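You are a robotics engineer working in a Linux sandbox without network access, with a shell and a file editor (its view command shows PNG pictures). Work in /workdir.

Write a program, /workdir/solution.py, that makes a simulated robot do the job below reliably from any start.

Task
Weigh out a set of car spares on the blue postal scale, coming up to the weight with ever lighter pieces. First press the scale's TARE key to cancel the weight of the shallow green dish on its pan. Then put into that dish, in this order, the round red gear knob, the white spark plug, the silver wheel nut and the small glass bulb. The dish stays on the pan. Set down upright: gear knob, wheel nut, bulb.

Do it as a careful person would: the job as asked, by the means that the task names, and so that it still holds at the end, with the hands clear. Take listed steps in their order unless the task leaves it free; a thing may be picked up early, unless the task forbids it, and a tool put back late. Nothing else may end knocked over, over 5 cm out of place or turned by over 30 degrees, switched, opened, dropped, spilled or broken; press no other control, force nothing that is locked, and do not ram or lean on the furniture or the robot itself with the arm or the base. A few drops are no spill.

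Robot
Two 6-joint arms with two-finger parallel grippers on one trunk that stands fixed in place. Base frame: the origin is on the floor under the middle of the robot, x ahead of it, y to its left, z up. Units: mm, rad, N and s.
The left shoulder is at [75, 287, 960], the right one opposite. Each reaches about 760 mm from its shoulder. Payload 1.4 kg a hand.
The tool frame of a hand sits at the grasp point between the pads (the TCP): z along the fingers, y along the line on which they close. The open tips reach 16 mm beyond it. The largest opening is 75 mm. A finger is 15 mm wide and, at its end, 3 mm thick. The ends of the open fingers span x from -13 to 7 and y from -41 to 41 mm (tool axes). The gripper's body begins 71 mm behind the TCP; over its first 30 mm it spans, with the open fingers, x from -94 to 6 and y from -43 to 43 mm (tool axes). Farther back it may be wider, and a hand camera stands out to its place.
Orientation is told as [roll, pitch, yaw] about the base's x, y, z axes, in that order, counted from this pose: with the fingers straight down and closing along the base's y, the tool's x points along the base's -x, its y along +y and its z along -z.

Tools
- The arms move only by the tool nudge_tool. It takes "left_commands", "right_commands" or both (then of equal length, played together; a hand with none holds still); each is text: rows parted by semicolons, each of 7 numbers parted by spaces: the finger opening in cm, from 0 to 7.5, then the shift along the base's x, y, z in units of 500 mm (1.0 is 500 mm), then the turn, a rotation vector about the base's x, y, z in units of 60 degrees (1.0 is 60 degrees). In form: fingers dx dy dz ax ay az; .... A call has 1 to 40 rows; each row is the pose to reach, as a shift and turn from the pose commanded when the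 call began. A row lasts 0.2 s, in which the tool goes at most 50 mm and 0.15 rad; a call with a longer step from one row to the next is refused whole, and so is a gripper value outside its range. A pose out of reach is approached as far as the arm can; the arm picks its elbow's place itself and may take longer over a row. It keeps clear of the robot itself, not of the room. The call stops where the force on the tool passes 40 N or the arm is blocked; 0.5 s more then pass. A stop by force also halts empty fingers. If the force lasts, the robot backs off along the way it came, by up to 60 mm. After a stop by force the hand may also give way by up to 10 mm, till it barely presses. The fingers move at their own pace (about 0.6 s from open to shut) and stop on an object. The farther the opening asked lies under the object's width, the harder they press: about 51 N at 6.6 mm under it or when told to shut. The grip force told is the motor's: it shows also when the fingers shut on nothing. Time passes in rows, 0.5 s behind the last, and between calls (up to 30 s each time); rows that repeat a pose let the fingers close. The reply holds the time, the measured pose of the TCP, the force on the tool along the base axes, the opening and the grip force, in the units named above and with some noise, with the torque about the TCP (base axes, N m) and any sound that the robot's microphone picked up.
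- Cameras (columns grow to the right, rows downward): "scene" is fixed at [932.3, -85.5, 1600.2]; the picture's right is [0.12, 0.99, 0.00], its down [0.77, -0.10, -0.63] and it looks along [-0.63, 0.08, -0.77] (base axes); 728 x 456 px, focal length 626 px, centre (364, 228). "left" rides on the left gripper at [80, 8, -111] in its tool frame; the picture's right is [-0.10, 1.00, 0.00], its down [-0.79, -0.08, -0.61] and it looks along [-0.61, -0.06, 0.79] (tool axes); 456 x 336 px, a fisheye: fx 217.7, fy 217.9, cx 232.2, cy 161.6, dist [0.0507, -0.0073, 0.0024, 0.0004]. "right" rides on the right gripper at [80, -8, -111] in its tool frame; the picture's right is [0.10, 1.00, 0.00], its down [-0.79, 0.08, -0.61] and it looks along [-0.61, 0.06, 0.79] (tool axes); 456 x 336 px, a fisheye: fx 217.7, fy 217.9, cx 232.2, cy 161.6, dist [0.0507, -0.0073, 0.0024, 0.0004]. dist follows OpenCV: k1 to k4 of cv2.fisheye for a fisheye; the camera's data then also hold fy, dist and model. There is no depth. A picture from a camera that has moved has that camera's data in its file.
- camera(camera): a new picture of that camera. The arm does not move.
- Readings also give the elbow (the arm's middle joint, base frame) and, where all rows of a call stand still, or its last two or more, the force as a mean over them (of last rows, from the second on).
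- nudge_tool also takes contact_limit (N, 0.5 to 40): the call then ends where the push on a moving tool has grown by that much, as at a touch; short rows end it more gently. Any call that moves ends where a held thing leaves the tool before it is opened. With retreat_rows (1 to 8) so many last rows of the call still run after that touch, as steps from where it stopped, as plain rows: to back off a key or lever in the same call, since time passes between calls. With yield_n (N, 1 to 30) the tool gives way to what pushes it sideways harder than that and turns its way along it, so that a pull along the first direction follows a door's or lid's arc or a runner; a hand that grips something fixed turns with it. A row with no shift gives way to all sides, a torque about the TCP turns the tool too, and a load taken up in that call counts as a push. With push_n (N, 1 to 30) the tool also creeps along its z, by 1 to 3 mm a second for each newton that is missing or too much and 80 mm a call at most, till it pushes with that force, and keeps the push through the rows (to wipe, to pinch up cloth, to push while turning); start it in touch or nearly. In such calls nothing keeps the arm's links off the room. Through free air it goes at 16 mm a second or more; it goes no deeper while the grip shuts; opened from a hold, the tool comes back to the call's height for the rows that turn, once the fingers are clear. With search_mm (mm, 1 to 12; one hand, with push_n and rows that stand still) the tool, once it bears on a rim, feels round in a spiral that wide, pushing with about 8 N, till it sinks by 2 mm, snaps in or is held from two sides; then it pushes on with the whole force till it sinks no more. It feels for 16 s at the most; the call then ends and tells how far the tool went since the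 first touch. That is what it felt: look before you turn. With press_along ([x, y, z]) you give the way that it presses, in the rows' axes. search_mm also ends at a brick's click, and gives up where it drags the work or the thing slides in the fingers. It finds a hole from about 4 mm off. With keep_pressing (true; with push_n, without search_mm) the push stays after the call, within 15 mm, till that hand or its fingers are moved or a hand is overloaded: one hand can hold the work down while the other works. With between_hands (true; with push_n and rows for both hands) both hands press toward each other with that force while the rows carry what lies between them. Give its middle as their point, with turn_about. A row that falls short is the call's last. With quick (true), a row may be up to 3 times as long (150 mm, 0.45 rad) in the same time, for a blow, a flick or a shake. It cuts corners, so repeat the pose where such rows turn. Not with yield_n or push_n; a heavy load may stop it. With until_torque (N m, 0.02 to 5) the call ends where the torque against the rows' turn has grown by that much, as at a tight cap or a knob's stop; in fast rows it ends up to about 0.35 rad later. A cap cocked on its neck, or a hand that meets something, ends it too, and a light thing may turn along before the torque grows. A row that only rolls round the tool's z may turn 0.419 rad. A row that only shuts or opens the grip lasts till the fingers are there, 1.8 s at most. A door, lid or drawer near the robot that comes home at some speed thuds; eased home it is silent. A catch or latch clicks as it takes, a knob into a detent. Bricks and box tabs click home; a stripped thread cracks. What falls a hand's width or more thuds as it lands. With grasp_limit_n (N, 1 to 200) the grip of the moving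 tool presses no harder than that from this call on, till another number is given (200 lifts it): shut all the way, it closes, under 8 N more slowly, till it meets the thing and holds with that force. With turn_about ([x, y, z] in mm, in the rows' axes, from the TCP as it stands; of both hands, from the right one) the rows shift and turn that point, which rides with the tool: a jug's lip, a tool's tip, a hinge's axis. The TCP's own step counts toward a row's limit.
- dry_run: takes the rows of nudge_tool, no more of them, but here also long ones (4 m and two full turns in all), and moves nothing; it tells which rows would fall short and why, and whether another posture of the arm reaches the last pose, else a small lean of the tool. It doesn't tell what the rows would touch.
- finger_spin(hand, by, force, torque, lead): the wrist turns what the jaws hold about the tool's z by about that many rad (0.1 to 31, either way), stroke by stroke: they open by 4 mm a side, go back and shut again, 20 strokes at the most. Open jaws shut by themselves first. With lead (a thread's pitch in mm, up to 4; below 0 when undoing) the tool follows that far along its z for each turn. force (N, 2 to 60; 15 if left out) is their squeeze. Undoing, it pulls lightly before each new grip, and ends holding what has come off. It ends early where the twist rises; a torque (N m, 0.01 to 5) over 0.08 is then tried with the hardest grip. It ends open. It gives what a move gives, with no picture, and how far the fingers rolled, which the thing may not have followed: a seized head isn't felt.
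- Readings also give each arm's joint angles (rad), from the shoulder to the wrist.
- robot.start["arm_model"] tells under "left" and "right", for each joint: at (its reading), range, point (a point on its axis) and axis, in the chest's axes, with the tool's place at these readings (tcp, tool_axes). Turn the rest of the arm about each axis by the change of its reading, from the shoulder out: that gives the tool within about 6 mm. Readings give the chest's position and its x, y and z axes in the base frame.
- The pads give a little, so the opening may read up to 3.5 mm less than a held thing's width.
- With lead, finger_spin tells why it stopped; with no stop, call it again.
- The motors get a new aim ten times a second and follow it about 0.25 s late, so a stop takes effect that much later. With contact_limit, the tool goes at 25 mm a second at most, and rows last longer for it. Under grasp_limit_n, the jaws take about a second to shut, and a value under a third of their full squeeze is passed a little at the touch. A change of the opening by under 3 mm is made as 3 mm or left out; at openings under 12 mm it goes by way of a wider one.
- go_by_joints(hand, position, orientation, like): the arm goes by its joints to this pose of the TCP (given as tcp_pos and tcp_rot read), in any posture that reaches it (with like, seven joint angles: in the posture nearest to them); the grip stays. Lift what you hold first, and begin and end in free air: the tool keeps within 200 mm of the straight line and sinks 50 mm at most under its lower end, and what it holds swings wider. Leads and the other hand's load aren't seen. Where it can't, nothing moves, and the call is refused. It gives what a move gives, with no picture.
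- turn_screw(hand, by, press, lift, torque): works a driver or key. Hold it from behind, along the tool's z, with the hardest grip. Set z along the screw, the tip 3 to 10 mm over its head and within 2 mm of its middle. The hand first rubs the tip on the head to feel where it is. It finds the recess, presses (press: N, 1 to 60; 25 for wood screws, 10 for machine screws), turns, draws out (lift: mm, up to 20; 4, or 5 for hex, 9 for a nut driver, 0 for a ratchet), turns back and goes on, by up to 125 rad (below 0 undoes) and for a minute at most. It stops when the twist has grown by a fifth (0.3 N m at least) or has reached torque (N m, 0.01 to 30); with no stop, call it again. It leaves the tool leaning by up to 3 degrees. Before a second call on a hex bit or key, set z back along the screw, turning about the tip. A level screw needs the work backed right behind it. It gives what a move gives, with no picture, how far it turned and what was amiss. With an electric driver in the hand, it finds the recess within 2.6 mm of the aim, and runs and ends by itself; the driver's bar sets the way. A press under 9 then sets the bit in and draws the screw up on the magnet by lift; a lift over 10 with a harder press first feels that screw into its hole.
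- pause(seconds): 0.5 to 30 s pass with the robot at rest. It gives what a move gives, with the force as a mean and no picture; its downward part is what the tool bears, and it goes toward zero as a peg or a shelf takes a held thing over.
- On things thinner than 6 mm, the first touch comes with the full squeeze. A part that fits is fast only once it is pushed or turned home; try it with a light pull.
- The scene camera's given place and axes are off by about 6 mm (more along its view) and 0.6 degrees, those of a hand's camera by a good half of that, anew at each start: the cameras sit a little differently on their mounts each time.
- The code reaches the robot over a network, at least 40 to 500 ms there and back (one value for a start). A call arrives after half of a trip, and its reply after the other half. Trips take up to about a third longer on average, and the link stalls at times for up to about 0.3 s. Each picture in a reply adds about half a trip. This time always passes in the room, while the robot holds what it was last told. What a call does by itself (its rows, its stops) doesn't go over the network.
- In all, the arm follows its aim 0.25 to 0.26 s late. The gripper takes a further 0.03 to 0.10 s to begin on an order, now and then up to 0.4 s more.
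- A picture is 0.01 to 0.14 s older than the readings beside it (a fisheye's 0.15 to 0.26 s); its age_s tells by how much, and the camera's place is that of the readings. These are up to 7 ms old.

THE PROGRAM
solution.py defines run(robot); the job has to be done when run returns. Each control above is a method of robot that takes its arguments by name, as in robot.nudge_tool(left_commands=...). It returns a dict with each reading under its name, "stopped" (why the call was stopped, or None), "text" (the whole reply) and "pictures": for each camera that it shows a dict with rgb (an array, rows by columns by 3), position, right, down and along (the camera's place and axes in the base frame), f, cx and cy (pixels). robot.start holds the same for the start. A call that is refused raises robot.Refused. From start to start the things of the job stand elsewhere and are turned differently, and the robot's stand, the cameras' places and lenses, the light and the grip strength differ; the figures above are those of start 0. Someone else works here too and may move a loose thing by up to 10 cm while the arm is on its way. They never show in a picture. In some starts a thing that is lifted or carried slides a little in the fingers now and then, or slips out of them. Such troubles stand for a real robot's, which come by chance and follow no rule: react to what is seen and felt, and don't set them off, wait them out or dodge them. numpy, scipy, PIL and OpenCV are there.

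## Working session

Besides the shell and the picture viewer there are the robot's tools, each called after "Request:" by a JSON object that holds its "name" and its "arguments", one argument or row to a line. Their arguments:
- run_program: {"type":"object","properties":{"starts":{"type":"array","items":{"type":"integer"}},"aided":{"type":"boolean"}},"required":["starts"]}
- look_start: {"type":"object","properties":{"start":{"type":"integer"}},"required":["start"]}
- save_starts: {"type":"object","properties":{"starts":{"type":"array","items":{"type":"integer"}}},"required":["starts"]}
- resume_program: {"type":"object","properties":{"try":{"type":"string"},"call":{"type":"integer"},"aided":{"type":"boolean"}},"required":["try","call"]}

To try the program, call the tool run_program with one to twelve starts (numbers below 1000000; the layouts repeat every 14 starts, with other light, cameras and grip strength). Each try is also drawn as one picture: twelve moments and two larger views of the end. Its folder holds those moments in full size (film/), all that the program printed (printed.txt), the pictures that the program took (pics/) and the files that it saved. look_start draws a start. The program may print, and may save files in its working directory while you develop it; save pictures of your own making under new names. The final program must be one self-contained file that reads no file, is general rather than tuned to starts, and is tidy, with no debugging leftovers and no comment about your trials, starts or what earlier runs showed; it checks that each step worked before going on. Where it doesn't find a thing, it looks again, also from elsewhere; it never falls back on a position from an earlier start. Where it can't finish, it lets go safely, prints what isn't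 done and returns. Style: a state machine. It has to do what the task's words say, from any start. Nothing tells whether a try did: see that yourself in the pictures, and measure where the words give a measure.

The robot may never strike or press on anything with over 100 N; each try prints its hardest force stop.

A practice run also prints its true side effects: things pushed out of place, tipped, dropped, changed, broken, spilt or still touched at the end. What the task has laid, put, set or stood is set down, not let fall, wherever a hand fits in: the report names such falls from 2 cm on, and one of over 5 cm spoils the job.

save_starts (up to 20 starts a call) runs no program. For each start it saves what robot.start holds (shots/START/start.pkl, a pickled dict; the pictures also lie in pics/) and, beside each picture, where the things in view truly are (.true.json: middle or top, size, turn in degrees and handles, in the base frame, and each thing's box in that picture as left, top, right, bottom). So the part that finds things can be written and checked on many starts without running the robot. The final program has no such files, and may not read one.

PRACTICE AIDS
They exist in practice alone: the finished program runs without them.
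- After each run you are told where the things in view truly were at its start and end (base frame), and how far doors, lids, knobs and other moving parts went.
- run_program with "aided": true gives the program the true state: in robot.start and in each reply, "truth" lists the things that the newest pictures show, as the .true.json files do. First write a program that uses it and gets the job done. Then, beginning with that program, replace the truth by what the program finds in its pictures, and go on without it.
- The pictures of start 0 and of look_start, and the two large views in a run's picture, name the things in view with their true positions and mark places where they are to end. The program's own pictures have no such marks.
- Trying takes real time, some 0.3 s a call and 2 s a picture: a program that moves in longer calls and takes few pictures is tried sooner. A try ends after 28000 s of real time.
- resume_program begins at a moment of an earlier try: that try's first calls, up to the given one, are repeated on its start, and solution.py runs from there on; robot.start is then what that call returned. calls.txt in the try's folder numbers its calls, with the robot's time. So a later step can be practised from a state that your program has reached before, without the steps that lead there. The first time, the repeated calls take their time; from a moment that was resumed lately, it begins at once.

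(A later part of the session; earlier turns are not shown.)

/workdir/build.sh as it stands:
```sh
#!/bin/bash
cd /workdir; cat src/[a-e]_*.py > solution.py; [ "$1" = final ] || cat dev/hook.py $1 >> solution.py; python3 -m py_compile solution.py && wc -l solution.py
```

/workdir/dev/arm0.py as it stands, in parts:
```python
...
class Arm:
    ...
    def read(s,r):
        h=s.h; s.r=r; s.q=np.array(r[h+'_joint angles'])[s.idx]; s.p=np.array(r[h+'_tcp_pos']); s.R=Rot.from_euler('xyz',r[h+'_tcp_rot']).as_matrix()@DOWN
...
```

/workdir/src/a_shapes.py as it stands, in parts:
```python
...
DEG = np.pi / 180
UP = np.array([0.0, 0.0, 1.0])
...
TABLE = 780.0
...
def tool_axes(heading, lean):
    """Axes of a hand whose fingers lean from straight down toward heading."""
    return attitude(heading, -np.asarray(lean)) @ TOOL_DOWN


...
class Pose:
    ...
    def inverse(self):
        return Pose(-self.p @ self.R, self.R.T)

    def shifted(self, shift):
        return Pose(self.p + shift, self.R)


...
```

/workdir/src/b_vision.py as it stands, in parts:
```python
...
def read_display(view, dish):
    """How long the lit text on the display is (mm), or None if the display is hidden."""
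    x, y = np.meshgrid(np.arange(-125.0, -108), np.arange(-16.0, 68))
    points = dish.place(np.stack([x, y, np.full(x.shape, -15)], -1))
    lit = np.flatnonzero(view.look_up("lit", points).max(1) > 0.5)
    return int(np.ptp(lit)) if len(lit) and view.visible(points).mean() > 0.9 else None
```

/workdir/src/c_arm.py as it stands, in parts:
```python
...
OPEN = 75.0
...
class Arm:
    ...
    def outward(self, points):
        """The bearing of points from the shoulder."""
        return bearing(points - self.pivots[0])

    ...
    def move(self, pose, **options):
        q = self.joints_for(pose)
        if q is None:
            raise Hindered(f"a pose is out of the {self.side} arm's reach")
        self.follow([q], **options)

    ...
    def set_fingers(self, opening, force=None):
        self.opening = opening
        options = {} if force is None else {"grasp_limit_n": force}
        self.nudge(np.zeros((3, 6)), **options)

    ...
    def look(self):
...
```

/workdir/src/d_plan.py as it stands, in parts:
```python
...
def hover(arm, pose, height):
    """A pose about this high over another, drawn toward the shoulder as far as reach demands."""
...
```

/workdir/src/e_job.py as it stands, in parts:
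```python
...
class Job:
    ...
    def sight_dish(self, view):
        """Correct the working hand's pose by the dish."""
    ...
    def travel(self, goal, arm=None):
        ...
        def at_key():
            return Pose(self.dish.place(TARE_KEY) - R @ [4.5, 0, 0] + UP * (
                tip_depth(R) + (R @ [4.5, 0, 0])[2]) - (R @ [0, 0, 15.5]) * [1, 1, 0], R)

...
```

```bash
cd /workdir && cat src/c_arm.py
```

```text
# ---------------------------------------------------------------- the arms

OPEN = 75.0
JOINTS = [0, 1, 3, 4, 5, 6]
JOINT_PLAY = np.array([4, 14, 9, 6, 5, 6]) / 1000   # by which friction makes a joint trail
# Sections of a finger: tool z, tool x of its back edge, thickness. Its front edge is at x = 6.
FINGER = np.array([(15.5, -2, 3), (12, -9, 3), (6, -12, 4.5), (-3, -18, 6), (-16, -28, 10),
                   (-30, -39, 16), (-45, -52, 22), (-60, -70, 25)])
# Spheres (x, y, z, radius) round the gripper's body, the wrist, and the camera on its stalk.
HAND_BODY = np.array([(x, y, -85, 24) for x in (-14, -76) for y in (-45, 0, 45)]
                     + [(-44, 0, -135, 42), (-44, 0, -190, 55), (20, 0, -125, 16),
                        (55, 0, -125, 16), (92, 0, -117, 26)], float)


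def finger_points(opening, side):
    return np.array([(x, side * (opening / 2 + out), z) for z, back, thick in FINGER
                     for x in (back, 6) for out in (0, thick)])


def hand_spheres(opening):
    fingers = [(x, side * (opening + thick) / 2, z, thick / 2) for z, back, thick in FINGER
               for x in (back + thick / 3, 6 - thick / 3) for side in (-1, 1)]
    return np.vstack([fingers, HAND_BODY])


class Hindered(Exception):
    """A step did not go as planned."""


class Arm:
    """One arm: its kinematics, its moves and its camera.

    Poses given to it and told by it are true ones. It learns from pictures of things at
    known places by how much its readings are off.
    """

    def __init__(self, robot, side):
        self.robot, self.side = robot, side
        start, model = robot.start, robot.start["arm_model"][side]
        chest = Pose(np.array(start["chest position"]), np.array(start["chest axes"]).T)
        self.home = np.array(model["at"])[JOINTS]
        self.low, self.high = np.array(model["range"])[JOINTS].T
        self.pivots = chest.place(np.array(model["point"])[JOINTS])
        self.axes = unit(np.array(model["axis"])[JOINTS] @ chest.R.T)
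        self.home_tool = chest.times(Pose(np.array(model["tcp"]), np.array(model["tool_axes"]).T))
        self.take(start)
        self.opening = OPEN
        self.lead = np.zeros(6)
        self.offset, self.twist = np.zeros(3), np.eye(3)
        self.doubt = np.diag(np.square([12, 12, 10, 4 * DEG, 4 * DEG, 4 * DEG, 1, 1, 1]))
        self.landmark, self.last_fix = None, self.read
        self.mount = self.read.inverse().times(View(start["pictures"][side]).pose)
        self.tip_rays = {-1: [], 1: []}

    def take(self, reply):
        side = self.side
        self.q = np.array(reply[side + "_joint angles"])[JOINTS]
        self.width = reply[side + "_gripper_width"]
        self.read = Pose(np.array(reply[side + "_tcp_pos"]), Rotation.from_euler(
            "xyz", reply[side + "_tcp_rot"]).as_matrix() @ TOOL_DOWN)

    @property
    def pose(self):
        return Pose(self.read.p + self.offset, self.read.R @ self.twist)

    def outward(self, points):
        """The bearing of points from the shoulder."""
        return bearing(points - self.pivots[0])

    # -- kinematics, for many joint vectors at once

    def forward(self, q):
        """True tool positions and axes, and the Jacobians."""
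        R, shift = np.tile(np.eye(3), (len(q), 1, 1)), np.zeros((len(q), 3))
        pivots, axes = [], []
        for pivot, axis, angle in zip(self.pivots, self.axes, (q - self.home).T):
            pivots.append(R @ pivot + shift)
            axes.append(R @ axis)
            R = R @ turn_about(axis, angle)
            shift = pivots[-1] - R @ pivot
        p = R @ self.home_tool.p + shift
        columns = np.concatenate([np.cross(axes, p - np.array(pivots)), axes], -1)
        return p + self.offset, R @ (self.home_tool.R @ self.twist), columns.transpose(1, 2, 0)

    def inverse(self, p, R):
        """Joint vectors for these poses, and the room (rad) that each leaves to the limits."""
        q = np.tile(self.home, (len(p), 1))
        swing = self.outward(p - 100 * R[:, :, 2] - 44 * R[:, :, 0])
        heading = bearing(R[:, :, 1]) - np.pi / 2
        q[:, 0], q[:, 1:5], q[:, 5] = -swing, (0.9, 1.3, 0.4, np.pi / 2), wrap(heading - swing)
        weights = np.array([1, 1, 1, 200, 200, 200.0])
        miss, busy = np.zeros(len(p)), np.arange(len(p))
        for _ in range(16):
            at, axes, J = self.forward(q[busy])
            error = np.c_[p[busy] - at, turn_vector(R[busy] @ axes.transpose(0, 2, 1))] * weights
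            miss[busy] = norm(error)
            Jt = J.transpose(0, 2, 1) * weights
            step = np.linalg.solve(Jt @ Jt.transpose(0, 2, 1) + 25 * np.eye(6),
                                   Jt @ error[..., None])[..., 0]
            step /= np.maximum(1, np.abs(step).max(1, keepdims=True) / 0.5)
            q[busy] = np.clip(q[busy] + step, self.low + [0, 0, 0.28, 0, 0, 0], self.high)
            busy = busy[(miss[busy] > 0.05) & (np.abs(step).max(1) > 1e-4)]
            if not len(busy):
                break
        room = np.minimum(q - self.low - [0, 0, 0.28, 0, 0, 0], self.high - q).min(1)
        return q, np.where(miss < 0.5, room, -1.0)

    def joints_for(self, pose, room=0.02):
        q, left = self.inverse(pose.p[None], pose.R[None])
        return q[0] if left[0] >= room else None

    # -- moves

    def nudge(self, rows, **options):
        text = ";".join(" ".join(f"{value:.6f}" for value in [self.opening / 10, *row])
                        for row in rows)
        reply = self.robot.nudge_tool(**{self.side + "_commands": text}, **options)
        self.take(reply)
        return reply

    def follow(self, waypoints, pace=35.0, pressing=False):
        """Go through these joint vectors at so many mm a row, leading each joint by its play."""
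        aims, at, lead = [self.q + self.lead], self.q, self.lead
        for q in waypoints:
            lead = np.where(np.abs(q - at) > 0.001, np.sign(q - at) * JOINT_PLAY, lead)
            p, R, _ = self.forward(np.linspace(aims[-1], q + lead, 9))
            turns = norm(turn_vector(R[1:] @ R[:-1].transpose(0, 2, 1)))
            count = int(8 * max(norm(np.diff(p, axis=0)).max() / pace, turns.max() / 0.13)) + 1
            aims += list(np.linspace(aims[-1], q + lead, count + 1)[1:])
            at = q
        p, R, _ = self.forward(np.array(aims + aims[-1:]))
        for first in range(0, len(p) - 1, 40):
            part = slice(first + 1, first + 41)
            reply = self.nudge(np.c_[(p[part] - p[first]) / 500,
                                     turn_vector(R[part] @ R[first].T) / (60 * DEG)])
            if reply["stopped"] or "out of reach" in reply["text"]:
                self.lead = np.zeros(6)
                raise Hindered(reply["stopped"] or f"the {self.side} arm fell short")
        self.lead = aims[-1] - self.q
        if not pressing:
            self.lead = np.clip(self.lead, -JOINT_PLAY, JOINT_PLAY)

    def move(self, pose, **options):
        q = self.joints_for(pose)
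        if q is None:
            raise Hindered(f"a pose is out of the {self.side} arm's reach")
        self.follow([q], **options)

    def relax(self):
        """Stop pressing on what the hand has met, and stay there."""
        p, R, _ = self.forward(np.array([self.q + self.lead, self.q]))
        self.nudge([np.r_[(p[1] - p[0]) / 500, turn_vector(R[1] @ R[0].T) / (60 * DEG)]] * 2)
        self.lead = np.zeros(6)

    def rests_on(self, level):
        """Take note that the fingertips touch this level."""
        tips = np.vstack([finger_points(self.width, side)[:8] for side in (-1, 1)])
        doubt = self.doubt + np.diag([1, 1, 4] + [DEG ** 2] * 3 + [0] * 3)
        gain = doubt[2] / (doubt[2, 2] + 0.3)
        self.offset = self.offset + gain[:3] * (level - self.pose.place(tips)[:, 2].min())
        self.doubt, self.last_fix = doubt - np.outer(gain, doubt[2]), self.read

    def set_fingers(self, opening, force=None):
        self.opening = opening
        options = {} if force is None else {"grasp_limit_n": force}
        self.nudge(np.zeros((3, 6)), **options)

    # -- seeing

    def look(self):
        view = View(self.robot.camera(camera=self.side)["pictures"][self.side])
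        view.pose = self.mount
        if self.width > OPEN - 2:
            self.calibrate_mount(view)
            view.pose = self.mount
        for side in (-1, 1):
            finger = finger_points(self.width, side)
            for first in range(0, len(finger) - 4, 4):
                view.free[view.cover(finger[first:first + 8])] = 0
        view.free[int(view.project([0, 0, -52])[1]):] = 0
        view.pose = self.pose.times(self.mount)
        return view

    def calibrate_mount(self, view):
        """Shift the camera on its mount so that it sees the open fingertips where they are."""
        tips = {side: np.array([5.2, side * 39.2, 16]) for side in (-1, 1)}
        weight, pull = np.eye(3) * 0.01, self.mount.p * 0.01
        for side, tip in tips.items():
            pixel = find_fingertip(view, tip)
            if pixel is not None and norm(pixel - view.project(tip)) < 13:
                self.tip_rays[side].append(view.rays(pixel))
            if self.tip_rays[side]:
                ray = unit(np.median(self.tip_rays[side], 0))
                across = np.eye(3) - np.outer(ray, ray)
                weight, pull = weight + across, pull + across @ tip
        self.mount = Pose(np.linalg.solve(weight, pull), self.mount.R)

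    def fix(self, view, pieces, known, spreads, guess, reaches, least_share=0.4):
        """Correct the hand's pose, and a body's place and yaw, by the body's outline.

        The spreads tell how well the body's place (mm) and yaw are known beforehand.
        Returns the body's pose, or None if the picture does not bear it out.
        """
        way = norm(self.read.p - self.last_fix.p) + 120 * norm(
            turn_vector(self.read.R @ self.last_fix.R.T))
        doubt = self.doubt + np.diag(np.square(
            [0.6 + 0.025 * way] * 3 + [(0.1 + 0.004 * way) * DEG] * 3 + [0.1, 0.1, 0.001]))
        if self.landmark is not known:
            doubt[6:], doubt[:, 6:] = 0, 0
            doubt[6:, 6:] = np.diag(np.square([spreads[0], spreads[0], spreads[1]]))
        hand = self.pose

        def poses(x):
            return (Pose(hand.p + x[:3], hand.R @ turn(x[3:6])).times(self.mount),
                    Pose(known.p + [x[6], x[7], 0], turn_about(UP, x[8]) @ known.R))

        state, doubt, share = fit_outline(view, pieces, poses, doubt, reaches, guess)
        if share < least_share:
            return None
        self.offset, self.twist = self.offset + state[:3], self.twist @ turn(state[3:6])
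        view.pose, self.landmark = poses(state)
        self.doubt, self.last_fix = doubt, self.read
        return self.landmark
```

```bash
cd /workdir && cat src/d_plan.py
```

```text
# ---------------------------------------------------------------- planning

UNFIT = 100.0       # a plan that costs this much is not to be carried out
LEANS = np.arange(-5, 7) * 7.5 * DEG
TRUNK = (Pose(np.array([78.0, 0.0, 855.0]), np.eye(3)), (135, 443, 52))


def box_gap(spheres, boxes):
    """The least gap between each set of spheres and boxes given as (pose, half sizes)."""
    gap = np.full(spheres.shape[:-2], 99.0)
    for pose, half in boxes:
        beyond = np.abs(pose.local(spheres[..., :3])) - half
        distance = norm(np.maximum(beyond, 0)) + np.minimum(beyond.max(-1), 0)
        gap = np.minimum(gap, (distance - spheres[..., 3]).min(-1))
    return gap


def sphere_gap(spheres, others):
    """The least gap between each set of spheres and the other spheres."""
    gap = np.full(spheres.shape[:-2], 99.0)
    for other in others:
        distance = norm(spheres[..., :3] - other[:3]) - other[3]
        gap = np.minimum(gap, (distance - spheres[..., 3]).min(-1))
    return gap


def carried(spheres, p, R):
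    """Spheres that are given in the tool's frame, for each of many poses of the tool."""
    centres = spheres[:, :3] @ R.transpose(0, 2, 1) + p[:, None]
    return np.concatenate([centres, np.broadcast_to(spheres[:, 3:], (*centres.shape[:2], 1))], -1)


def crowding(gap):
    return (np.maximum(15 - gap, 0) / 5) ** 2 + UNFIT * (gap < 2)


def strain(room):
    return (np.maximum(0.4 - room, 0) / 0.15) ** 2 + UNFIT * (room < 0.09)


class Surroundings:
    """What a hand has to keep clear of."""

    def __init__(self, dish, spheres):
        def box(centre, half):
            return Pose(dish.place(centre), dish.R), half

        self.spheres = spheres
        self.scale = [box((-28, 0, -30), (113, 86, 18)), box((0, 0, -30), (86, 101, 27))]
        self.walls = ([box((x, 0, 0), (3, 60, 9)) for x in (-82, 82)]
                      + [box((0, y, 0), (85, 3, 9)) for y in (-57, 57)])
        self.back_of_desk = [box((430, 0, 0), (300, 900, 45))]

    def gap(self, spheres, inside_dish=False):
        boxes = self.walls + ([] if inside_dish else self.scale)
        return np.minimum(box_gap(spheres, boxes), sphere_gap(spheres, self.spheres))

    def hand_cost(self, spheres, level):
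        """What speaks against working here, with the fingertips near this level."""
        body = spheres[:, -len(HAND_BODY):]
        gap = np.minimum(self.gap(spheres, level > TABLE), box_gap(body, [TRUNK] + self.scale))
        gap = np.minimum(gap, (body[..., 2] - body[..., 3]).min(1) - level)
        return crowding(gap) + 6 * ramp(box_gap(spheres, self.back_of_desk), 10, -40)


def tip_depth(R):
    """How far the fingertips reach below the TCP."""
    return np.max(-finger_points(0, 1) @ R[2])


@dataclass(eq=False)
class Grip:
    """A way of picking a thing up."""
    arm: Arm
    opening: float
    twist: float      # the hand's heading, counted from the thing's yaw
    lean: float
    cost: float = 0.0

    def hand(self, thing, level):
        """The hand's pose: the thing lies as deep between the pads as the level allows."""
        R = tool_axes(bearing(thing.R[:, 2] if thing.R[2, 2] < 0.9 else thing.R[:, 0])
                      + self.twist, self.lean)
        x = -1.5 + 3.2 * self.lean
        z = (tip_depth(R) - (thing.p[2] - level) - x * np.sin(self.lean)) / np.cos(self.lean)
        return Pose(thing.p - R @ ([x, 0, z] if z > 1 else [-4, 0, 1]), R)


def find_grips(arm, kind, thing, level, surroundings):
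    """The best grip of this arm for each lean and, on a lying thing, each way round."""
    standing = thing.R[2, 2] > 0.9
    twists = np.arange(0, 360, 180 if not standing else 15 if kind is KNOB else 30) * DEG
    leans = LEANS if kind.tilt_error(thing.R[:, 2]) > 0.5 else LEANS[LEANS > -0.2]
    best = {}
    for spare in (30, 20, 12):
        opening = min(OPEN, kind.width + spare + 2 * (kind is KNOB))
        grips = [Grip(arm, opening, twist, lean) for twist in twists for lean in leans]
        hands = [grip.hand(thing, level) for grip in grips]
        p, R = np.array([hand.p for hand in hands]), np.array([hand.R for hand in hands])
        (q, room), (_, above) = arm.inverse(p, R), arm.inverse(p + 20 * UP, R)
        costs = (strain(np.minimum(room, above)) + 0.4 * q[:, 5] ** 2 + (30 - spare) / 6
                 + surroundings.hand_cost(carried(hand_spheres(opening), p, R), level))
        for grip, cost in zip(grips, costs):
            on_corners = kind is NUT and standing and np.cos(6 * grip.twist) > 0
            grip.cost = cost + 6 * on_corners + ((grip.lean - 10 * DEG) / (17 * DEG)) ** 2
            group = (grip.lean, 0 if standing else grip.twist)
            if grip.cost < (best[group].cost if group in best else UNFIT):
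                best[group] = grip
    return list(best.values())


@dataclass(eq=False)
class Setting:
    """A way of setting a gripped thing down."""
    grip: Grip
    hand: Pose
    level: float
    opening: float
    body: np.ndarray      # the thing's spheres
    spheres: np.ndarray   # these and the hand's
    cost: float


def find_settings(kind, grip, held, spots, surroundings, fits):
    """The best few ways of setting the held thing down, the right way up, at each spot."""
    arm, level, opening = grip.arm, spots[0, 2], kind.width + 14
    leans = np.arange(-38, 49) * DEG
    errors = kind.tilt_error(tool_axes(0.0, leans) @ held.R[:, 2])
    picks = np.unique(np.clip(errors.argmin() + np.array([-8, 0, 8]), 0, len(leans) - 1))
    picks = picks[errors[picks] < (20 if kind is NUT else 11) * DEG]
    spot, pick, twist = grid(np.arange(len(spots)), picks, np.arange(-60, 61, 15) * DEG)
    if not len(spot):
        return []
    R = tool_axes(arm.outward(spots[spot]) + twist, leans[pick])
    p = spots[spot] - R @ held.p
    p[:, 2] = level - (R[:, 2] @ np.vstack([held.place(kind.points), finger_points(0, 1)]).T).min(1)
    body = carried(kind.spheres(held), p, R)
    costs = fits(body) + (errors[pick] / (3 * DEG)) ** 2 + twist ** 2 + grip.cost
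    wrist = p - 150 * R[:, :, 2] - 44 * R[:, :, 0]
    costs[norm(wrist - arm.pivots[1]) > 620] = UNFIT
    keep = np.flatnonzero(costs < UNFIT)
    if not len(keep):
        return []
    spot, p, R, body, costs = spot[keep], p[keep], R[keep], body[keep], costs[keep]
    hand = carried(hand_spheres(opening), p, R)
    costs += strain(arm.inverse(p + 15 * UP, R)[1]) + surroundings.hand_cost(hand, level)
    return [(spot[k], Setting(grip, Pose(p[k], R[k]), level, opening, body[k],
                              np.vstack([body[k], hand[k]]), costs[k]))
            for k in np.flatnonzero(costs < UNFIT)]


def thin_out(settings, each=5):
    """The cheapest few of the (spot, setting) pairs for each spot."""
    kept = {}
    for spot, setting in sorted(settings, key=lambda pair: pair[1].cost):
        if len(kept.setdefault(spot, [])) < each:
            kept[spot].append(setting)
    return list(kept.values())


def arrange(choices):
    """The setting for the first thing that also leaves the best room for those that follow.

    For each thing, in order, choices holds its settings, in one list for each spot.
    """
    plans = [(0.0, [])]
    for by_spot in filter(None, choices):
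        settings = [setting for group in by_spot for setting in group]
        bounds = np.cumsum([0] + [len(group) for group in by_spot])
        spheres = np.array([setting.spheres for setting in settings])
        own, gaps, longer = np.array([setting.cost for setting in settings]), {}, []
        for cost, plan in plans:
            for earlier in plan:
                if earlier not in gaps:
                    gaps[earlier] = sphere_gap(spheres, earlier.body)
            costs = cost + own + sum(crowding(gaps[earlier]) for earlier in plan)
            best = [a + costs[a:b].argmin() for a, b in zip(bounds, bounds[1:])]
            best = sorted(best, key=costs.__getitem__)[:6 if plan else None]
            longer += [(costs[k], plan + [settings[k]]) for k in best]
        plans = sorted(longer, key=lambda entry: entry[0])[:120]
    return plans[0]


def hover(arm, pose, height):
    """A pose about this high over another, drawn toward the shoulder as far as reach demands."""
    inward = -attitude(arm.outward(pose.p))[:, 0]
    back, share = grid([0, 0.2, 0.4, -0.3, 0.7, -0.6, 1], [1, 0.7, 0.4])
    order = np.argsort(-share, kind="stable")
    p = pose.p + height * share[order, None] * (UP + back[order, None] * inward)
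    R = np.tile(pose.R, (len(p), 1, 1))
    fine = (arm.inverse(p, R)[1] > 0.07) & (box_gap(carried(HAND_BODY, p, R), [TRUNK]) > 0)
    if not fine.any():
        raise Hindered("there is no room over a place")
    return Pose(p[fine.argmax()], pose.R)


def route(arm, goal, spheres, surroundings, margin):
    """Joint waypoints to the goal, raised at the shoulder wherever something is in the way."""
    end = arm.joints_for(goal)
    if end is None:
        raise Hindered(f"a pose is out of the {arm.side} arm's reach")
    line = np.linspace(arm.q, end, 15)
    rise = np.array([0, 1, 0, -1, 0, 0]) / arm.forward(line)[2][:, 2, 1:2]
    lifts = np.arange(0, 200, 8.0)
    lowest = arm.low + 0.02
    q = np.clip(line[:, None] + lifts[:, None] * rise[:, None], lowest, arm.high - 0.02)
    moved = carried(spheres, *arm.forward(q.reshape(-1, 6))[:2])
    gaps = np.min([surroundings.gap(moved), box_gap(moved, [TRUNK]) + margin - 4,
                   box_gap(moved, surroundings.back_of_desk) + margin,
                   (moved[..., 2] - moved[..., 3]).min(1) - TABLE], 0).reshape(len(line), -1)
    gaps = np.minimum.accumulate(gaps[:, ::-1], 1)[:, ::-1]
    share = np.linspace(0, 1, len(line))
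    wanted = np.minimum(margin, np.minimum(gaps[0, 0] + 100 * share, gaps[-1, 0] + 100 * share[::-1]))
    needed = np.minimum((gaps < wanted[:, None]).sum(1), len(lifts) - 1)
    steps = np.abs(np.subtract.outer(np.arange(len(line)), np.arange(len(line))))
    needed = np.max(needed - 2 * np.maximum(steps - 1, 0), 1)
    return [*q[np.arange(len(line)), needed][0 if needed[0] else 1:], *[end] * int(needed[-1] > 0)]
```

```bash
cd /workdir && cat src/e_job.py dev/hook.py
```

```text
# ---------------------------------------------------------------- the job

class GiveUp(Exception):
    """The job cannot be finished."""


class Job:
    """The state machine: each state is a method that returns the next one."""

    def __init__(self, robot):
        self.robot = robot
        self.arms = [Arm(robot, side) for side in ("left", "right")]
        self.arm = None           # the one at work; the other is parked
        self.dish = None
        self.things = {}          # where each spare is
        self.tared = False
        self.done = []            # the spares that are in the dish, in order
        self.choices = {}         # for each spare, its pose and the ways from there to the dish
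        self.setting = None       # the plan for the spare in hand or next to be
        self.held = None          # its pose in the hand
        self.tries = {}

    def run(self):
        state = self.survey
        while state:
            try:
                state = state()
            except (Hindered, self.robot.Refused) as trouble:
                print(f"{state.__name__}: {trouble}")
                state = self.recover
            except GiveUp as reason:
                print(f"Giving up: {reason}")
                state = self.finish

    # -- what is known

    @property
    def kind(self):
        return next((kind for kind in SPARES if kind not in self.done), None)

    def count(self, what, most):
        self.tries[what] = self.tries.get(what, 0) + 1
        if self.tries[what] > most:
            raise GiveUp(f"too many tries to {what}")
        return self.tries[what]

    def level_under(self, thing):
        return DISH_FLOOR if self.over_dish(thing.p) else TABLE

    def over_dish(self, points):
        return (np.abs(self.dish.local(points)[..., :2]) < DISH_INSIDE).all(-1)

    def over_table(self, points):
        x, y, _ = np.moveaxis(self.dish.local(points), -1, 0)
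        beside_scale = (np.abs(y) > 100) | (np.abs(x + 28) > 115)
        return (x > -280) & (x < 200) & (np.abs(y) < 480) & beside_scale

    def surroundings(self, without=None):
        return Surroundings(self.dish, [sphere for kind, pose in self.things.items()
                                        if kind is not without for sphere in kind.spheres(pose)])

    # -- seeing

    def find(self, view, kind, near=None, reach=130):
        """Look for a spare, on the table and in the dish; returns its pose or None."""
        free, best, likest = view.free.copy(), None, 0.55
        for other in (KNOB, PLUG, BULB) if kind is NUT else ():
            pose = self.find(view, other, near, reach + 40)
            if pose:
                free[view.cover(pose.place(other.points), 3)] = 0
        view.free, free = free, view.free
        for level, region in ((TABLE, self.over_table), (DISH_FLOOR, self.over_dish)):
            def allowed(points):
                return region(points) & (near is None or norm((points - near)[..., :2]) < reach)

            pose, score = search(view, kind, level, allowed, kind.rests[:1] if kind is NUT else None)
            if score > likest:
                best, likest = pose, score
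        view.free = free
        return best

    def sight_dish(self, view):
        """Correct the working hand's pose by the dish."""
        for kind, pose in self.things.items():
            pose = self.arm.pose.times(self.held) if self.held and kind is self.kind else pose
            for _, points in kind.pieces:
                view.free[view.cover(pose.place(points), 3)] = 0
        for guess in (None, aim_at_green(view, self.dish)):
            seen = self.arm.fix(view, [DISH, DISPLAY], self.dish, (0.5, 0.4 * DEG), guess,
                                (12, 8, 5, 3, 1.5, 1.5), 0.55)
            if seen:
                self.dish = seen
                return
        raise Hindered("the dish is not where it was")

    def sight_thing(self, reach):
        """Look at the next spare with the working hand; returns how far it has been moved."""
        arm, kind, known = self.arm, self.kind, self.things[self.kind]
        view = arm.look()
        guess = self.find(view, kind, known.p, 30) or self.find(view, kind, known.p, reach)
        if guess is None:
            raise Hindered(f"the {kind.name} is not to be seen")
        if kind is NUT:
            guess, _ = fit_nut(view, guess.place([0, 0, 5]), self.level_under(guess))
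        moved = norm(guess.p - known.p)
        turned = np.arccos(np.clip(guess.R[:, 2] @ known.R[:, 2], -1, 1)) > 25 * DEG
        if moved > (12 if arm.landmark is known else 30) or turned:
            known, spreads, moved = guess, (20, 20 * DEG), max(moved, 30)
        else:
            spreads, moved = (3, 10 * DEG), 0.0
        if kind is NUT:
            seen = arm.fix(view, [("metal", 5 * UP[None])], known, spreads,
                           Pose(guess.place(5 * UP) - 5 * known.R[:, 2], known.R), ())
            yaw = bearing(known.R[:, 0]) + wrap(6 * (bearing(guess.R[:, 0])
                                                     - bearing(known.R[:, 0]))) / 6
            seen.R = attitude(yaw) if guess.R[2, 2] > 0.9 else guess.R
        else:
            guess = Pose(guess.p, known.R) if guess.R[2, 2] > 0.9 else guess
            seen = arm.fix(view, kind.pieces, known, spreads, guess, (6, 4, 3, 1.5, 1.5))
        if seen is None:
            raise Hindered(f"the {kind.name} does not show clearly")
        self.things[kind] = seen
        return moved

    # -- moving

    def travel(self, goal, arm=None):
        arm = arm or self.arm
        spheres, margin, pace = hand_spheres(OPEN), 30, 45
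        if self.held:
            spheres = np.vstack([hand_spheres(arm.width), self.kind.spheres(self.held)])
            margin, pace = 20, 25
        arm.follow(route(arm, goal, spheres, self.surroundings(self.held and self.kind), margin),
                   pace)

    def park(self, arm, x=330, y=330):
        goal = Pose(np.array([x, y if arm.side == "left" else -y, 1000.0]), TOOL_DOWN)
        if norm(arm.pose.p - goal.p) > 40:
            self.travel(goal, arm)

    def employ(self, arm):
        """Make this the working arm, and let it take its bearings from the dish if it is new."""
        self.park(next(other for other in self.arms if other is not arm))
        self.arm, arm.opening = arm, OPEN
        if arm.landmark is None:
            leans = np.arange(5, 36, 5) * DEG
            R = tool_axes(arm.outward(self.dish.p), leans)
            p = self.dish.p - R @ [-105, 0, 145]
            k = np.argmax(arm.inverse(p, R)[1] > 0.2)
            self.travel(Pose(p[k], R[k]))
            self.sight_dish(arm.look())

    def lower(self, goal, spare):
        """Go down to the goal, and up to so many mm farther, till the hand is held up."""
        arm = self.arm
        for depth in np.arange(5, spare + 6, 4):
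            aim = goal.shifted(-depth * UP)
            arm.move(aim, pace=5, pressing=True)
            if arm.pose.p[2] - aim.p[2] > 3:
                arm.relax()
                return
        raise Hindered("the hand met nothing to rest on")

    # -- the states

    def survey(self):
        """Find the dish and the spares with the scene camera."""
        attempt = self.count("find everything", 14)
        if attempt > 1:
            for arm in self.arms:
                self.park(arm, *((330, 330), (230, 520), (300, 140))[attempt % 3 - 2])
        view = View(self.robot.camera(camera="scene")["pictures"]["scene"])
        dish = locate_dish(view)
        if dish is None:
            return self.survey
        if self.dish is None or norm(dish.p - self.dish.p) > 12:
            self.dish = dish
        missing = []
        for kind in SPARES[len(self.done):]:
            pose = self.find(view, kind)
            if pose:
                self.things[kind] = pose
            else:
                missing.append(kind)
        if self.kind in missing:
            return self.survey
        return self.plan if self.tared else self.tare

    def tare(self):
        """Press the TARE key with shut fingers, and see that the display then shows zero."""
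        force = (10, 18, 28, 30)[self.count("tare the scale", 4) - 1]
        arm, R = self.plan_key_press()
        self.employ(arm)

        def at_key():
            return Pose(self.dish.place(TARE_KEY) - R @ [4.5, 0, 0] + UP * (
                tip_depth(R) + (R @ [4.5, 0, 0])[2]) - (R @ [0, 0, 15.5]) * [1, 1, 0], R)

        self.travel(hover(arm, at_key(), 60))
        view = arm.look()
        self.sight_dish(view)
        print("display", read_display(view, self.dish))
        arm.opening = 0.0
        arm.move(at_key().shifted(15 * UP), pace=15)
        self.sight_dish(arm.look())
        arm.move(at_key().shifted(3 * UP), pace=6)
        arm.nudge(np.zeros((5, 6)), push_n=force, press_along=[0, 0, -1])
        arm.lead = np.zeros(6)
        arm.move(hover(arm, at_key(), 60))
        arm.set_fingers(OPEN)
        view = arm.look()
        self.sight_dish(view)
        print("display", read_display(view, self.dish))
        self.tared = (read_display(view, self.dish) or 99) < 48
        return self.plan if self.tared else self.tare

    def plan_key_press(self):
        key, options = self.dish.place(TARE_KEY), []
        twist, lean = grid(np.arange(-45, 46, 15) * DEG, np.arange(10, 41, 5) * DEG)
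        for arm in self.arms:
            R = tool_axes(arm.outward(key) + twist, lean)
            p = key - R @ [4.5, 0, 15.5]
            gap = box_gap(carried(hand_spheres(0), p, R), self.surroundings().walls + [TRUNK])
            costs = (strain(arm.inverse(p + 30 * UP, R)[1]) + crowding(gap) + twist ** 2
                     + (lean / (20 * DEG)) ** 2)
            options += zip(costs, [arm] * len(R), R)
        cost, arm, R = min(options, key=lambda option: option[0])
        if cost >= UNFIT:
            raise GiveUp("the TARE key is out of reach")
        return arm, R

    def dish_settings(self, kind, grip, held):
        x, y = grid(np.arange(-66, 67, 11), np.arange(-40, 41, 10))
        around = self.surroundings(kind)

        def fits(body):
            inside = DISH_INSIDE - np.abs(self.dish.local(body[..., :3])[..., :2]) - body[..., 3:]
            return crowding(np.minimum(inside.min((1, 2)) + 2, sphere_gap(body, around.spheres)))

        return find_settings(kind, grip, held, self.dish.place(np.c_[x, y, 0 * x]), around, fits)

    def table_settings(self, kind, grip, held):
        x, y = grid(np.arange(-130, 51, 45), [-290, -230, -170, 170, 230, 290])
        around = self.surroundings(kind)
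        spots = self.dish.place(np.c_[x, y, np.full(len(x), TABLE - DISH_FLOOR)])
        return find_settings(kind, grip, held, spots, around,
                             lambda body: crowding(around.gap(body) - 25))

    def ways(self, kind, thing, settings):
        """Ways of taking a thing from this pose to one of the places that settings gives."""
        level, found = self.level_under(thing), []
        for arm in self.arms:
            for grip in find_grips(arm, kind, thing, level, self.surroundings(kind)):
                found += settings(kind, grip, grip.hand(thing, level).inverse().times(thing))
        return thin_out(found)

    def later_choices(self):
        for kind in SPARES[len(self.done) + 1:]:
            if kind in self.things and kind not in self.choices:
                self.choices[kind] = self.ways(kind, self.things[kind], self.dish_settings)
        return [self.choices.get(kind) for kind in SPARES[len(self.done) + 1:]]

    def plan(self):
        """Choose arm, grip and place for the next spare."""
        kind = self.kind
        if kind is None:
            return self.finish
        if kind not in self.things:
            return self.survey
        self.count(f"plan for the {kind.name}", 14)
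        direct = self.ways(kind, self.things[kind], self.dish_settings)
        if direct:
            self.setting = arrange([direct, *self.later_choices()])[1][0]
            return self.approach
        relays = [group[0] for group in self.ways(kind, self.things[kind], self.table_settings)]
        for self.setting in relays[:10]:
            grip, thing = self.setting.grip, self.things[kind]
            there = self.setting.hand.times(grip.hand(thing, self.level_under(thing)).inverse()).times(thing)
            if self.ways(kind, there, self.dish_settings):
                return self.approach
        raise GiveUp(f"the {kind.name} is out of reach")

    def grip_pose(self):
        thing = self.things[self.kind]
        return self.setting.grip.hand(thing, self.level_under(thing))

    def approach(self):
        """Go over the spare and look at it; plan anew if it is not as the plan took it to be."""
        self.employ(self.setting.grip.arm)
        planned = self.grip_pose()
        self.travel(hover(self.arm, planned, 85))
        moved = self.sight_thing(150)
        if moved or norm(turn_vector(self.grip_pose().R @ planned.R.T)) > 12 * DEG:
            return self.plan
        return self.descend

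    def descend(self):
        """Bring the open fingers round the spare, looking on the way."""
        arm, kind = self.arm, self.kind
        level = self.level_under(self.things[kind])
        arm.move(hover(arm, self.grip_pose(), 32 if kind is KNOB else 25), pace=20)
        if self.sight_thing(150):
            arm.move(hover(arm, arm.pose, 50))
            return self.plan
        arm.opening = self.setting.grip.opening
        for attempt in range(4):
            if kind is KNOB:
                arm.move(self.grip_pose(), pace=10)
            else:
                arm.move(self.grip_pose().shifted(8 * UP), pace=10)
                self.lower(self.grip_pose(), 20)
                arm.rests_on(level)
            if self.sight_thing(150):
                arm.move(hover(arm, arm.pose, 70))
                return self.plan
            goal = self.grip_pose()
            miss = np.abs((arm.pose.p - goal.p) @ attitude(bearing(goal.R[:, 1])))
            print("miss", miss.round(1))
            if (miss < np.array([1.5 if kind is KNOB else 2.5, 3, 3]) + 0.5 * attempt).all():
                return self.close
        raise Hindered(f"the fingers do not line up with the {kind.name}")

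    def close(self):
        """Grip the spare, and feel that it is between the pads."""
        arm, kind = self.arm, self.kind
        self.count(f"grip the {kind.name}", 6)
        arm.set_fingers(0.0, kind.force)
        print("width", arm.width)
        if not kind.width - 5 < arm.width < kind.width + 5:
            raise Hindered(f"the fingers closed to {arm.width:.0f} mm on the {kind.name}")
        self.held = arm.pose.inverse().times(self.things[kind])
        self.held.p[1] = 0
        return self.carry

    def check_hold(self):
        if self.arm.width < self.kind.width - 6:
            raise Hindered(f"the {self.kind.name} slipped out")

    def carry(self):
        """Lift the spare and take it over its place."""
        arm, kind = self.arm, self.kind
        arm.move(arm.pose.shifted(20 * UP), pace=10)
        self.check_hold()
        self.travel(hover(arm, self.setting.hand, 40))
        self.check_hold()
        return self.set_down

    def set_down(self):
        """Lower the spare till it rests, let go and draw back."""
        arm, kind, setting = self.arm, self.kind, self.setting
        if setting.level > TABLE:
            self.sight_dish(arm.look())
        arm.move(setting.hand.shifted(10 * UP), pace=10)
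        self.check_hold()
        self.lower(setting.hand, 12 if setting.level > TABLE else 25)
        print("rest", (arm.pose.p - setting.hand.p).round(1))
        self.check_hold()
        self.things[kind], self.held = arm.pose.times(self.held), None
        arm.set_fingers(setting.opening)
        arm.move(arm.pose.shifted(20 * UP), pace=10)
        arm.move(hover(arm, arm.pose, 60))
        return self.inspect

    def inspect(self):
        """See that the spare is in the dish, the right way up."""
        kind = self.kind
        self.arm.set_fingers(OPEN)
        view = self.arm.look()
        if self.setting.level > TABLE:
            self.sight_dish(view)
            view = self.arm.look()
        pose = self.find(view, kind, self.things[kind].p, 60)
        if pose is None:
            raise Hindered(f"the {kind.name} is not where it was put")
        if kind is NUT:
            pose, _ = fit_nut(view, pose.place(5 * UP), self.level_under(pose))
        self.things[kind] = pose
        if self.over_dish(pose.p) and kind.tilt_error(pose.R[:, 2]) < 0.5:
            self.done.append(kind)
        self.choices = {}
        return self.plan

    def recover(self):
        """Let go of what is held, draw back and look at everything again."""
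        self.count("recover", 12)
        self.let_go()
        return self.survey

    def let_go(self):
        arm = self.arm
        if arm is None:
            return
        self.held = None
        arm.set_fingers(min(OPEN, max(arm.width, self.kind.width if self.kind else 0) + 14))
        if arm.pose.p[2] < TABLE + 120:
            arm.move(hover(arm, arm.pose, 50))
        arm.opening = OPEN

    def finish(self):
        for arm in self.arms:
            self.park(arm)
        undone = ["tare"] * (not self.tared) + [k.name for k in SPARES if k not in self.done]
        print("Not done: " + ", ".join(undone) if undone else "Done.")


def run(robot):
    Job(robot).run()


# ======== DEV HOOK
import pickle as _pk, traceback as _tb, time as _tm
class _Spy:
    def __init__(s,r): s.r=r; s.start=r.start; s.Refused=r.Refused; s.log=[('start',{},r.start)]; s.job=None; s.t=0
    def __getattr__(s,n):
        def f(**kw):
            r=getattr(s.r,n)(**kw); s.log.append((n,kw,r)); s.t=r.get('t',s.t)
            if n=='nudge_tool':
                ex=[l for l in r['text'].split('\n') if any(w in l for w in ('sound','reach','click','thud','heard'))]
                if r['stopped'] or ex: print(f'   [{len(s.log)-1}] stopped={r["stopped"]} {[e[:160] for e in ex]}')
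            return r
        return f
_fix=Arm.fix
def _fix2(self,view,pieces,known,*a):
    res=_fix(self,view,pieces,known,*a); S=self.robot
    S.log.append(('fix',dict(side=self.side,n=len(pieces),ok=res is not None,pose=((res or known).p,(res or known).R),cam=(view.pose.p,view.pose.R),hand=(self.pose.p,self.pose.R),offset=self.offset,twist=turn_vector(self.twist),sd=np.sqrt(np.diag(self.doubt)),kind=S.job.kind and S.job.kind.name,dish=pieces[0] is DISH,free=np.packbits(view.free>0)),None)); S.nfix=getattr(S,'nfix',0)
    return res
def _wrap(name):
    f=getattr(Job,name)
    def g(self):
        S=self.robot; print(f'[{sum(l[0] in ("nudge_tool","camera","pause") for l in S.log)}] t={S.t:.0f} {name} {self.kind.name if self.kind else ""}')
        S.log.append(('state',dict(name=name,kind=self.kind and self.kind.name),None))
        r=f(self)
        if name=='plan' and self.setting and self.kind:
            s=self.setting; print(f'    {s.grip.arm.side} lean {s.grip.lean/DEG:.0f} twist {s.grip.twist/DEG:.0f} open {s.grip.opening:.0f} cost {s.grip.cost:.1f}/{s.cost:.1f} at {self.dish.local(s.body[:,:3].mean(0)).round()} thing {self.things[self.kind].p.round()}')
        return r
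    g.__name__=name; setattr(Job,name,g)
def run(robot):
    Arm.fix=_fix2
    for n in STATES:
        if hasattr(Job,n) and not hasattr(getattr(Job,n),'_w'): _wrap(n); getattr(Job,n)._w=1
    S=_Spy(robot)
    try:
        S.job=Job(S); S.job.run()
    except Exception: _tb.print_exc()
    finally: _pk.dump(S.log,open('log.pkl','wb'))
STATES='survey seek tare plan approach descend close carry set_down inspect recover review finish'.split()
```

```bash
cd /workdir && python3 - <<'E'
import re
s=open('src/e_job.py').read()
s=s.replace('''        if arm.landmark is None:
            leans = np.arange(5, 36, 5) * DEG
            R = tool_axes(arm.outward(self.dish.p), leans)
            p = self.dish.p - R @ [-105, 0, 145]
            k = np.argmax(arm.inverse(p, R)[1] > 0.2)
            self.travel(Pose(p[k], R[k]))
            self.sight_dish(arm.look())
''','''        if arm.landmark is None:
            self.overlook_scale()

    def overlook_scale(self):
        """Go where the hand's camera sees the whole scale; returns that view."""
        arm = self.arm
        R = tool_axes(arm.outward(self.dish.p), np.arange(5, 36, 5) * DEG)
        p = self.dish.p - R @ [-105, 0, 145]
        k = np.argmax(arm.inverse(p, R)[1] > 0.2)
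        self.travel(Pose(p[k], R[k]))
        return self.sight_dish()
''')
s=s.replace('''    def sight_dish(self, view):
        """Correct the working hand's pose by the dish."""
''','''    def sight_dish(self):
        """Correct the working hand's pose by the dish; returns the view."""
        view = self.arm.look()
        free = view.free.copy()
''')
s=s.replace('''                self.dish = seen
                return
''','''                self.dish, view.free = seen, free
                return view
''')
s=s.replace('''        view = arm.look()
        self.sight_dish(view)
        print("display", read_display(view, self.dish))
        arm.opening = 0.0
        arm.move(at_key().shifted(15 * UP), pace=15)
        self.sight_dish(arm.look())
''','''        self.sight_dish()
        arm.opening = 0.0
        arm.move(at_key().shifted(15 * UP), pace=15)
        print("display", read_display(self.sight_dish(), self.dish))
''')
s=s.replace('''        arm.move(hover(arm, at_key(), 60))
        arm.set_fingers(OPEN)
        view = arm.look()
        self.sight_dish(view)
        print("display", read_display(view, self.dish))
        self.tared = (read_display(view, self.dish) or 99) < 48
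''','''        arm.move(hover(arm, at_key(), 25))
        text = (read_display(self.sight_dish(), self.dish)
                or read_display(self.overlook_scale(), self.dish))
        print("display", text)
        self.tared = text is not None and text < 48
''')
s=s.replace('''            self.sight_dish(arm.look())
''','''            self.sight_dish()
''')
s=s.replace('''        view = self.arm.look()
        if self.setting.level > TABLE:
            self.sight_dish(view)
            view = self.arm.look()
''','''        view = self.sight_dish() if self.setting.level > TABLE else self.arm.look()
''')
open('src/e_job.py','w').write(s)
E
./build.sh; cat dev/lib.py dev/show.py
```

```text
1445 solution.py
import sys,pickle,json,time,glob,os
exec(''.join(open(f).read() for f in sorted(glob.glob('/workdir/src/[a-e]_*.py'))))
from PIL import Image
np.set_printoptions(suppress=True,linewidth=200,precision=1)
NM={'gear knob':'gear knob','spark plug':'spark plug','wheel nut':'wheel nut','bulb':'tail lamp bulb'}
def tr(n):
    d=json.load(open(f'shots/{n}/pics/000_scene.true.json'))
    d=d if isinstance(d,list) else d['things']
    return {t['name']:t for t in d if 'centre' in t}
def true_pose(k,T):
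    t=T[NM[k.name]]; tilt,h=k.rests[0]; yaw=t['yaw']*DEG+{'spark plug':-np.pi/2,'bulb':np.pi/2}.get(k.name,0)
    R=attitude(yaw,tilt); p=np.array([*t['centre'][:2],TABLE+h])
    if tilt: p=p-R[:,2]*sum(k.ends)/2
    return Pose(p,R)
def true_dish(T): return Pose(np.array([*T['coin dish']['centre'][:2],DISH_FLOOR]),attitude(T['coin dish']['yaw']*DEG))
def overlay(v,pieces,pose,half,out=300,img=None,cam=None,label='',at=None):
    cam=cam or v.pose
    c=v.project(pose.p if at is None else at,cam); z=out/(2*half)
    M=np.array([[z,0,out/2-z*c[0]],[0,z,out/2-z*c[1]]])
    im=cv2.warpAffine((v.rgb if img is None else np.dstack([img*255]*3)).astype(np.uint8),M,(out,out),flags=cv2.INTER_CUBIC)
    if pieces:
        P,N,K=outline(v,cam,pieces,pose); uv=v.project(pose.place(P),cam)
        s,cl=find_edges(v,uv,N,np.array([c for c,_ in pieces])[K],1.5)
        for (a,b),ss,cc in zip(uv@M[:,:2].T+M[:,2],s,cl):
            if 1<=a<out-1 and 1<=b<out-1: im[int(b):int(b)+2,int(a):int(a)+2]=(0,255,255) if cc>.5 and abs(ss)<1 else (255,0,255)
    cv2.putText(im,label,(2,12),0,0.42,(0,0,0),3);cv2.putText(im,label,(2,12),0,0.42,(255,255,0),1)
    return im
def sheet(ims,cols,f='pics/m.png'):
    ims=list(ims); ims+=[0*ims[0]]*(-len(ims)%cols)
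    Image.fromarray(np.vstack([np.hstack(ims[i:i+cols]) for i in range(0,len(ims),cols)])).save(f)
"""show.py run first last [cols] [scale] : hand pictures with the fitted outlines"""
exec(open('dev/lib.py').read())
run=glob.glob(f'runs/{sys.argv[1]}')[0]; log=pickle.load(open(run+'/log.pkl','rb'))
sel=eval(sys.argv[2]); cols=int(sys.argv[3]) if len(sys.argv)>3 else 4; z=float(sys.argv[4]) if len(sys.argv)>4 else 1
K={k.name:k for k in SPARES}; ims=[]; n=0; state=''
for i,(name,kw,r) in enumerate(log):
    if name=='state': state=kw['name']
    if name in('nudge_tool','camera','pause'): n+=1
    if name!='camera' or n not in sel: continue
    v=View(r['pictures'][kw['camera']]); im=cv2.resize(v.rgb.astype(np.uint8),(int(456*z),int(336*z)),interpolation=cv2.INTER_CUBIC); lab=f'{n} {state}'
    fx=[]
    for l in log[i+1:]:
        if l[0]!='fix': break
        fx.append(l[1])
    for f in fx[-1:]:
        pieces=[DISH,DISPLAY] if f['dish'] else K[f['kind']].pieces; P=Pose(*f['pose']); C=Pose(*f['cam'])
        for a,b in (v.project(P.place(outline(v,C,pieces,P)[0]),C)+.5)*z:
            if 0<=a<456*z-1 and 0<=b<336*z-1: im[int(b),int(a)]=(0,255,255) if f['ok'] else (255,0,255)
    cv2.putText(im,lab,(2,12),0,0.45,(0,0,0),3);cv2.putText(im,lab,(2,12),0,0.45,(255,255,0),1)
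    ims.append(im if kw['camera']=='scene' and 0 else im[:int(float(os.environ.get('H',240))*z)] if kw['camera']!='scene' else cv2.resize(v.rgb.astype(np.uint8),(int(456*z),int(float(os.environ.get('H',240))*z))))
sheet(ims,cols)
```

Request:
{"name": "run_program", "arguments": {
  "starts": [0],
  "aided": true
}}

```text
start 0: the program ran to its end; ended at 154 s after 52 calls; force stops 0; side effects: none; picture: runs/009_start0/film.png
truly, at the start (base frame, mm): postal scale tare key middle [410.0, -78.0, 809.0], slid to -0.0 (shut 0.0, open 3.0); gear knob middle [457.0, -282.0, 804.0], turned -74.0 degrees; coin dish top [523.0, -21.0, 819.0], turned 1.0 degrees; spark plug middle [524.0, -333.0, 789.0], turned -171.0 degrees; wheel nut middle [382.0, 277.0, 793.0], turned -122.0 degrees; tail lamp bulb middle [504.0, 308.0, 790.0], turned 75.0 degrees; postal scale middle [495.0, -22.0, 798.0], turned -89.0 degrees; coin dish middle [523.0, -21.0, 822.0], turned 1.0 degrees; rubber stamp middle [670.0, -128.0, 819.0], turned -89.0 degrees
truly, at the end (base frame, mm): postal scale tare key middle [410.0, -78.0, 809.0], slid to -0.0 (shut 0.0, open 3.0); gear knob middle [457.0, -282.0, 804.0], turned -74.0 degrees; coin dish top [523.0, -21.0, 819.0], turned 1.0 degrees; spark plug middle [524.0, -333.0, 789.0], turned -171.0 degrees; wheel nut middle [382.0, 277.0, 793.0], turned -122.0 degrees; tail lamp bulb middle [504.0, 308.0, 790.0], turned 75.0 degrees; postal scale middle [495.0, -22.0, 798.0], turned -89.0 degrees; coin dish middle [523.0, -21.0, 822.0], turned 1.0 degrees; envelope middle [685.0, 323.0, 782.0], turned -93.0 degrees; rubber stamp middle [670.0, -128.0, 819.0], turned -89.0 degrees
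truly, parts that move: postal scale tare key slides from 0 (shut) to 3 (open) mm: -0 at the start, -0 to 3 on the way, -0 at the end
[0] t=0 survey gear knob
[1] t=0 tare gear knob
display 57
   [15] stopped=None ['heard: click']
display 60
[12] t=22 tare gear knob
display 33
   [27] stopped=None ['heard: click']
display 33
[20] t=34 plan gear knob
    right lean 15 twist 0 open 75 cost 0.1/0.4 at [-33. -20.  18.] thing [ 451. -273.  810.]
[20] t=34 approach gear knob
[22] t=46 plan gear knob
    right lean 38 twist 180 open 75 cost 2.8/4.6 at [-130. -290.  -20.] thing [ 448. -278.  801.]
[22] t=46 approach gear knob
[24] t=54 plan gear knob
    right lean 38 twist 180 open 75 cost 2.6/4.3 at [-130. -290.  -20.] thing [ 443. -275.  801.]
[24] t=54 approach gear knob
[26] t=61 plan gear knob
    right lean 38 twist 180 open 75 cost 2.9/4.5 at [-130. -290.  -20.] thing [ 447. -274.  801.]
[26] t=61 approach gear knob
[28] t=69 plan gear knob
    right lean 15 twist 0 open 75 cost 0.1/0.4 at [-33. -20.  18.] thing [ 444. -279.  810.]
[28] t=69 approach gear knob
[30] t=76 plan gear knob
    right lean 38 twist 180 open 75 cost 2.8/4.9 at [-130. -290.  -20.] thing [ 450. -276.  801.]
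[30] t=76 approach gear knob
[32] t=83 plan gear knob
    right lean 38 twist 180 open 75 cost 2.9/4.6 at [-130. -290.  -20.] thing [ 451. -281.  801.]
[32] t=83 approach gear knob
[34] t=90 plan gear knob
    right lean 38 twist 180 open 75 cost 3.2/4.9 at [-130. -290.  -20.] thing [ 450. -281.  801.]
[34] t=90 approach gear knob
[36] t=98 plan gear knob
    right lean -22 twist 0 open 75 cost 4.6/4.8 at [-44. -20.  19.] thing [ 451. -283.  801.]
[36] t=98 approach gear knob
[38] t=106 plan gear knob
    right lean 30 twist 180 open 75 cost 2.2/6.1 at [-130. -290.  -20.] thing [ 445. -273.  801.]
[38] t=106 approach gear knob
[40] t=116 plan gear knob
    right lean -22 twist 0 open 75 cost 4.1/4.3 at [-44. -20.  19.] thing [ 446. -284.  801.]
[40] t=116 approach gear knob
[42] t=124 plan gear knob
    right lean 38 twist 180 open 75 cost 2.7/4.3 at [-130. -290.  -20.] thing [ 451. -276.  801.]
[42] t=124 approach gear knob
[44] t=132 plan gear knob
    right lean 22 twist 0 open 75 cost 0.5/1.5 at [-44. -20.  19.] thing [ 441. -278.  810.]
[44] t=132 approach gear knob
[46] t=139 descend gear knob
[49] t=143 plan gear knob
    right lean 38 twist 180 open 75 cost 2.9/4.2 at [-130. -290.  -20.] thing [ 445. -280.  801.]
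[49] t=143 approach gear knob
[51] t=150 plan gear knob
Giving up: too many tries to plan for the gear knob
[51] t=150 finish gear knob
Not done: gear knob, spark plug, wheel nut, bulb
```

```bash
cd /workdir && python3 dev/show.py 009_start0 'range(0,31)' 4 1
```

```text
(no output)
```

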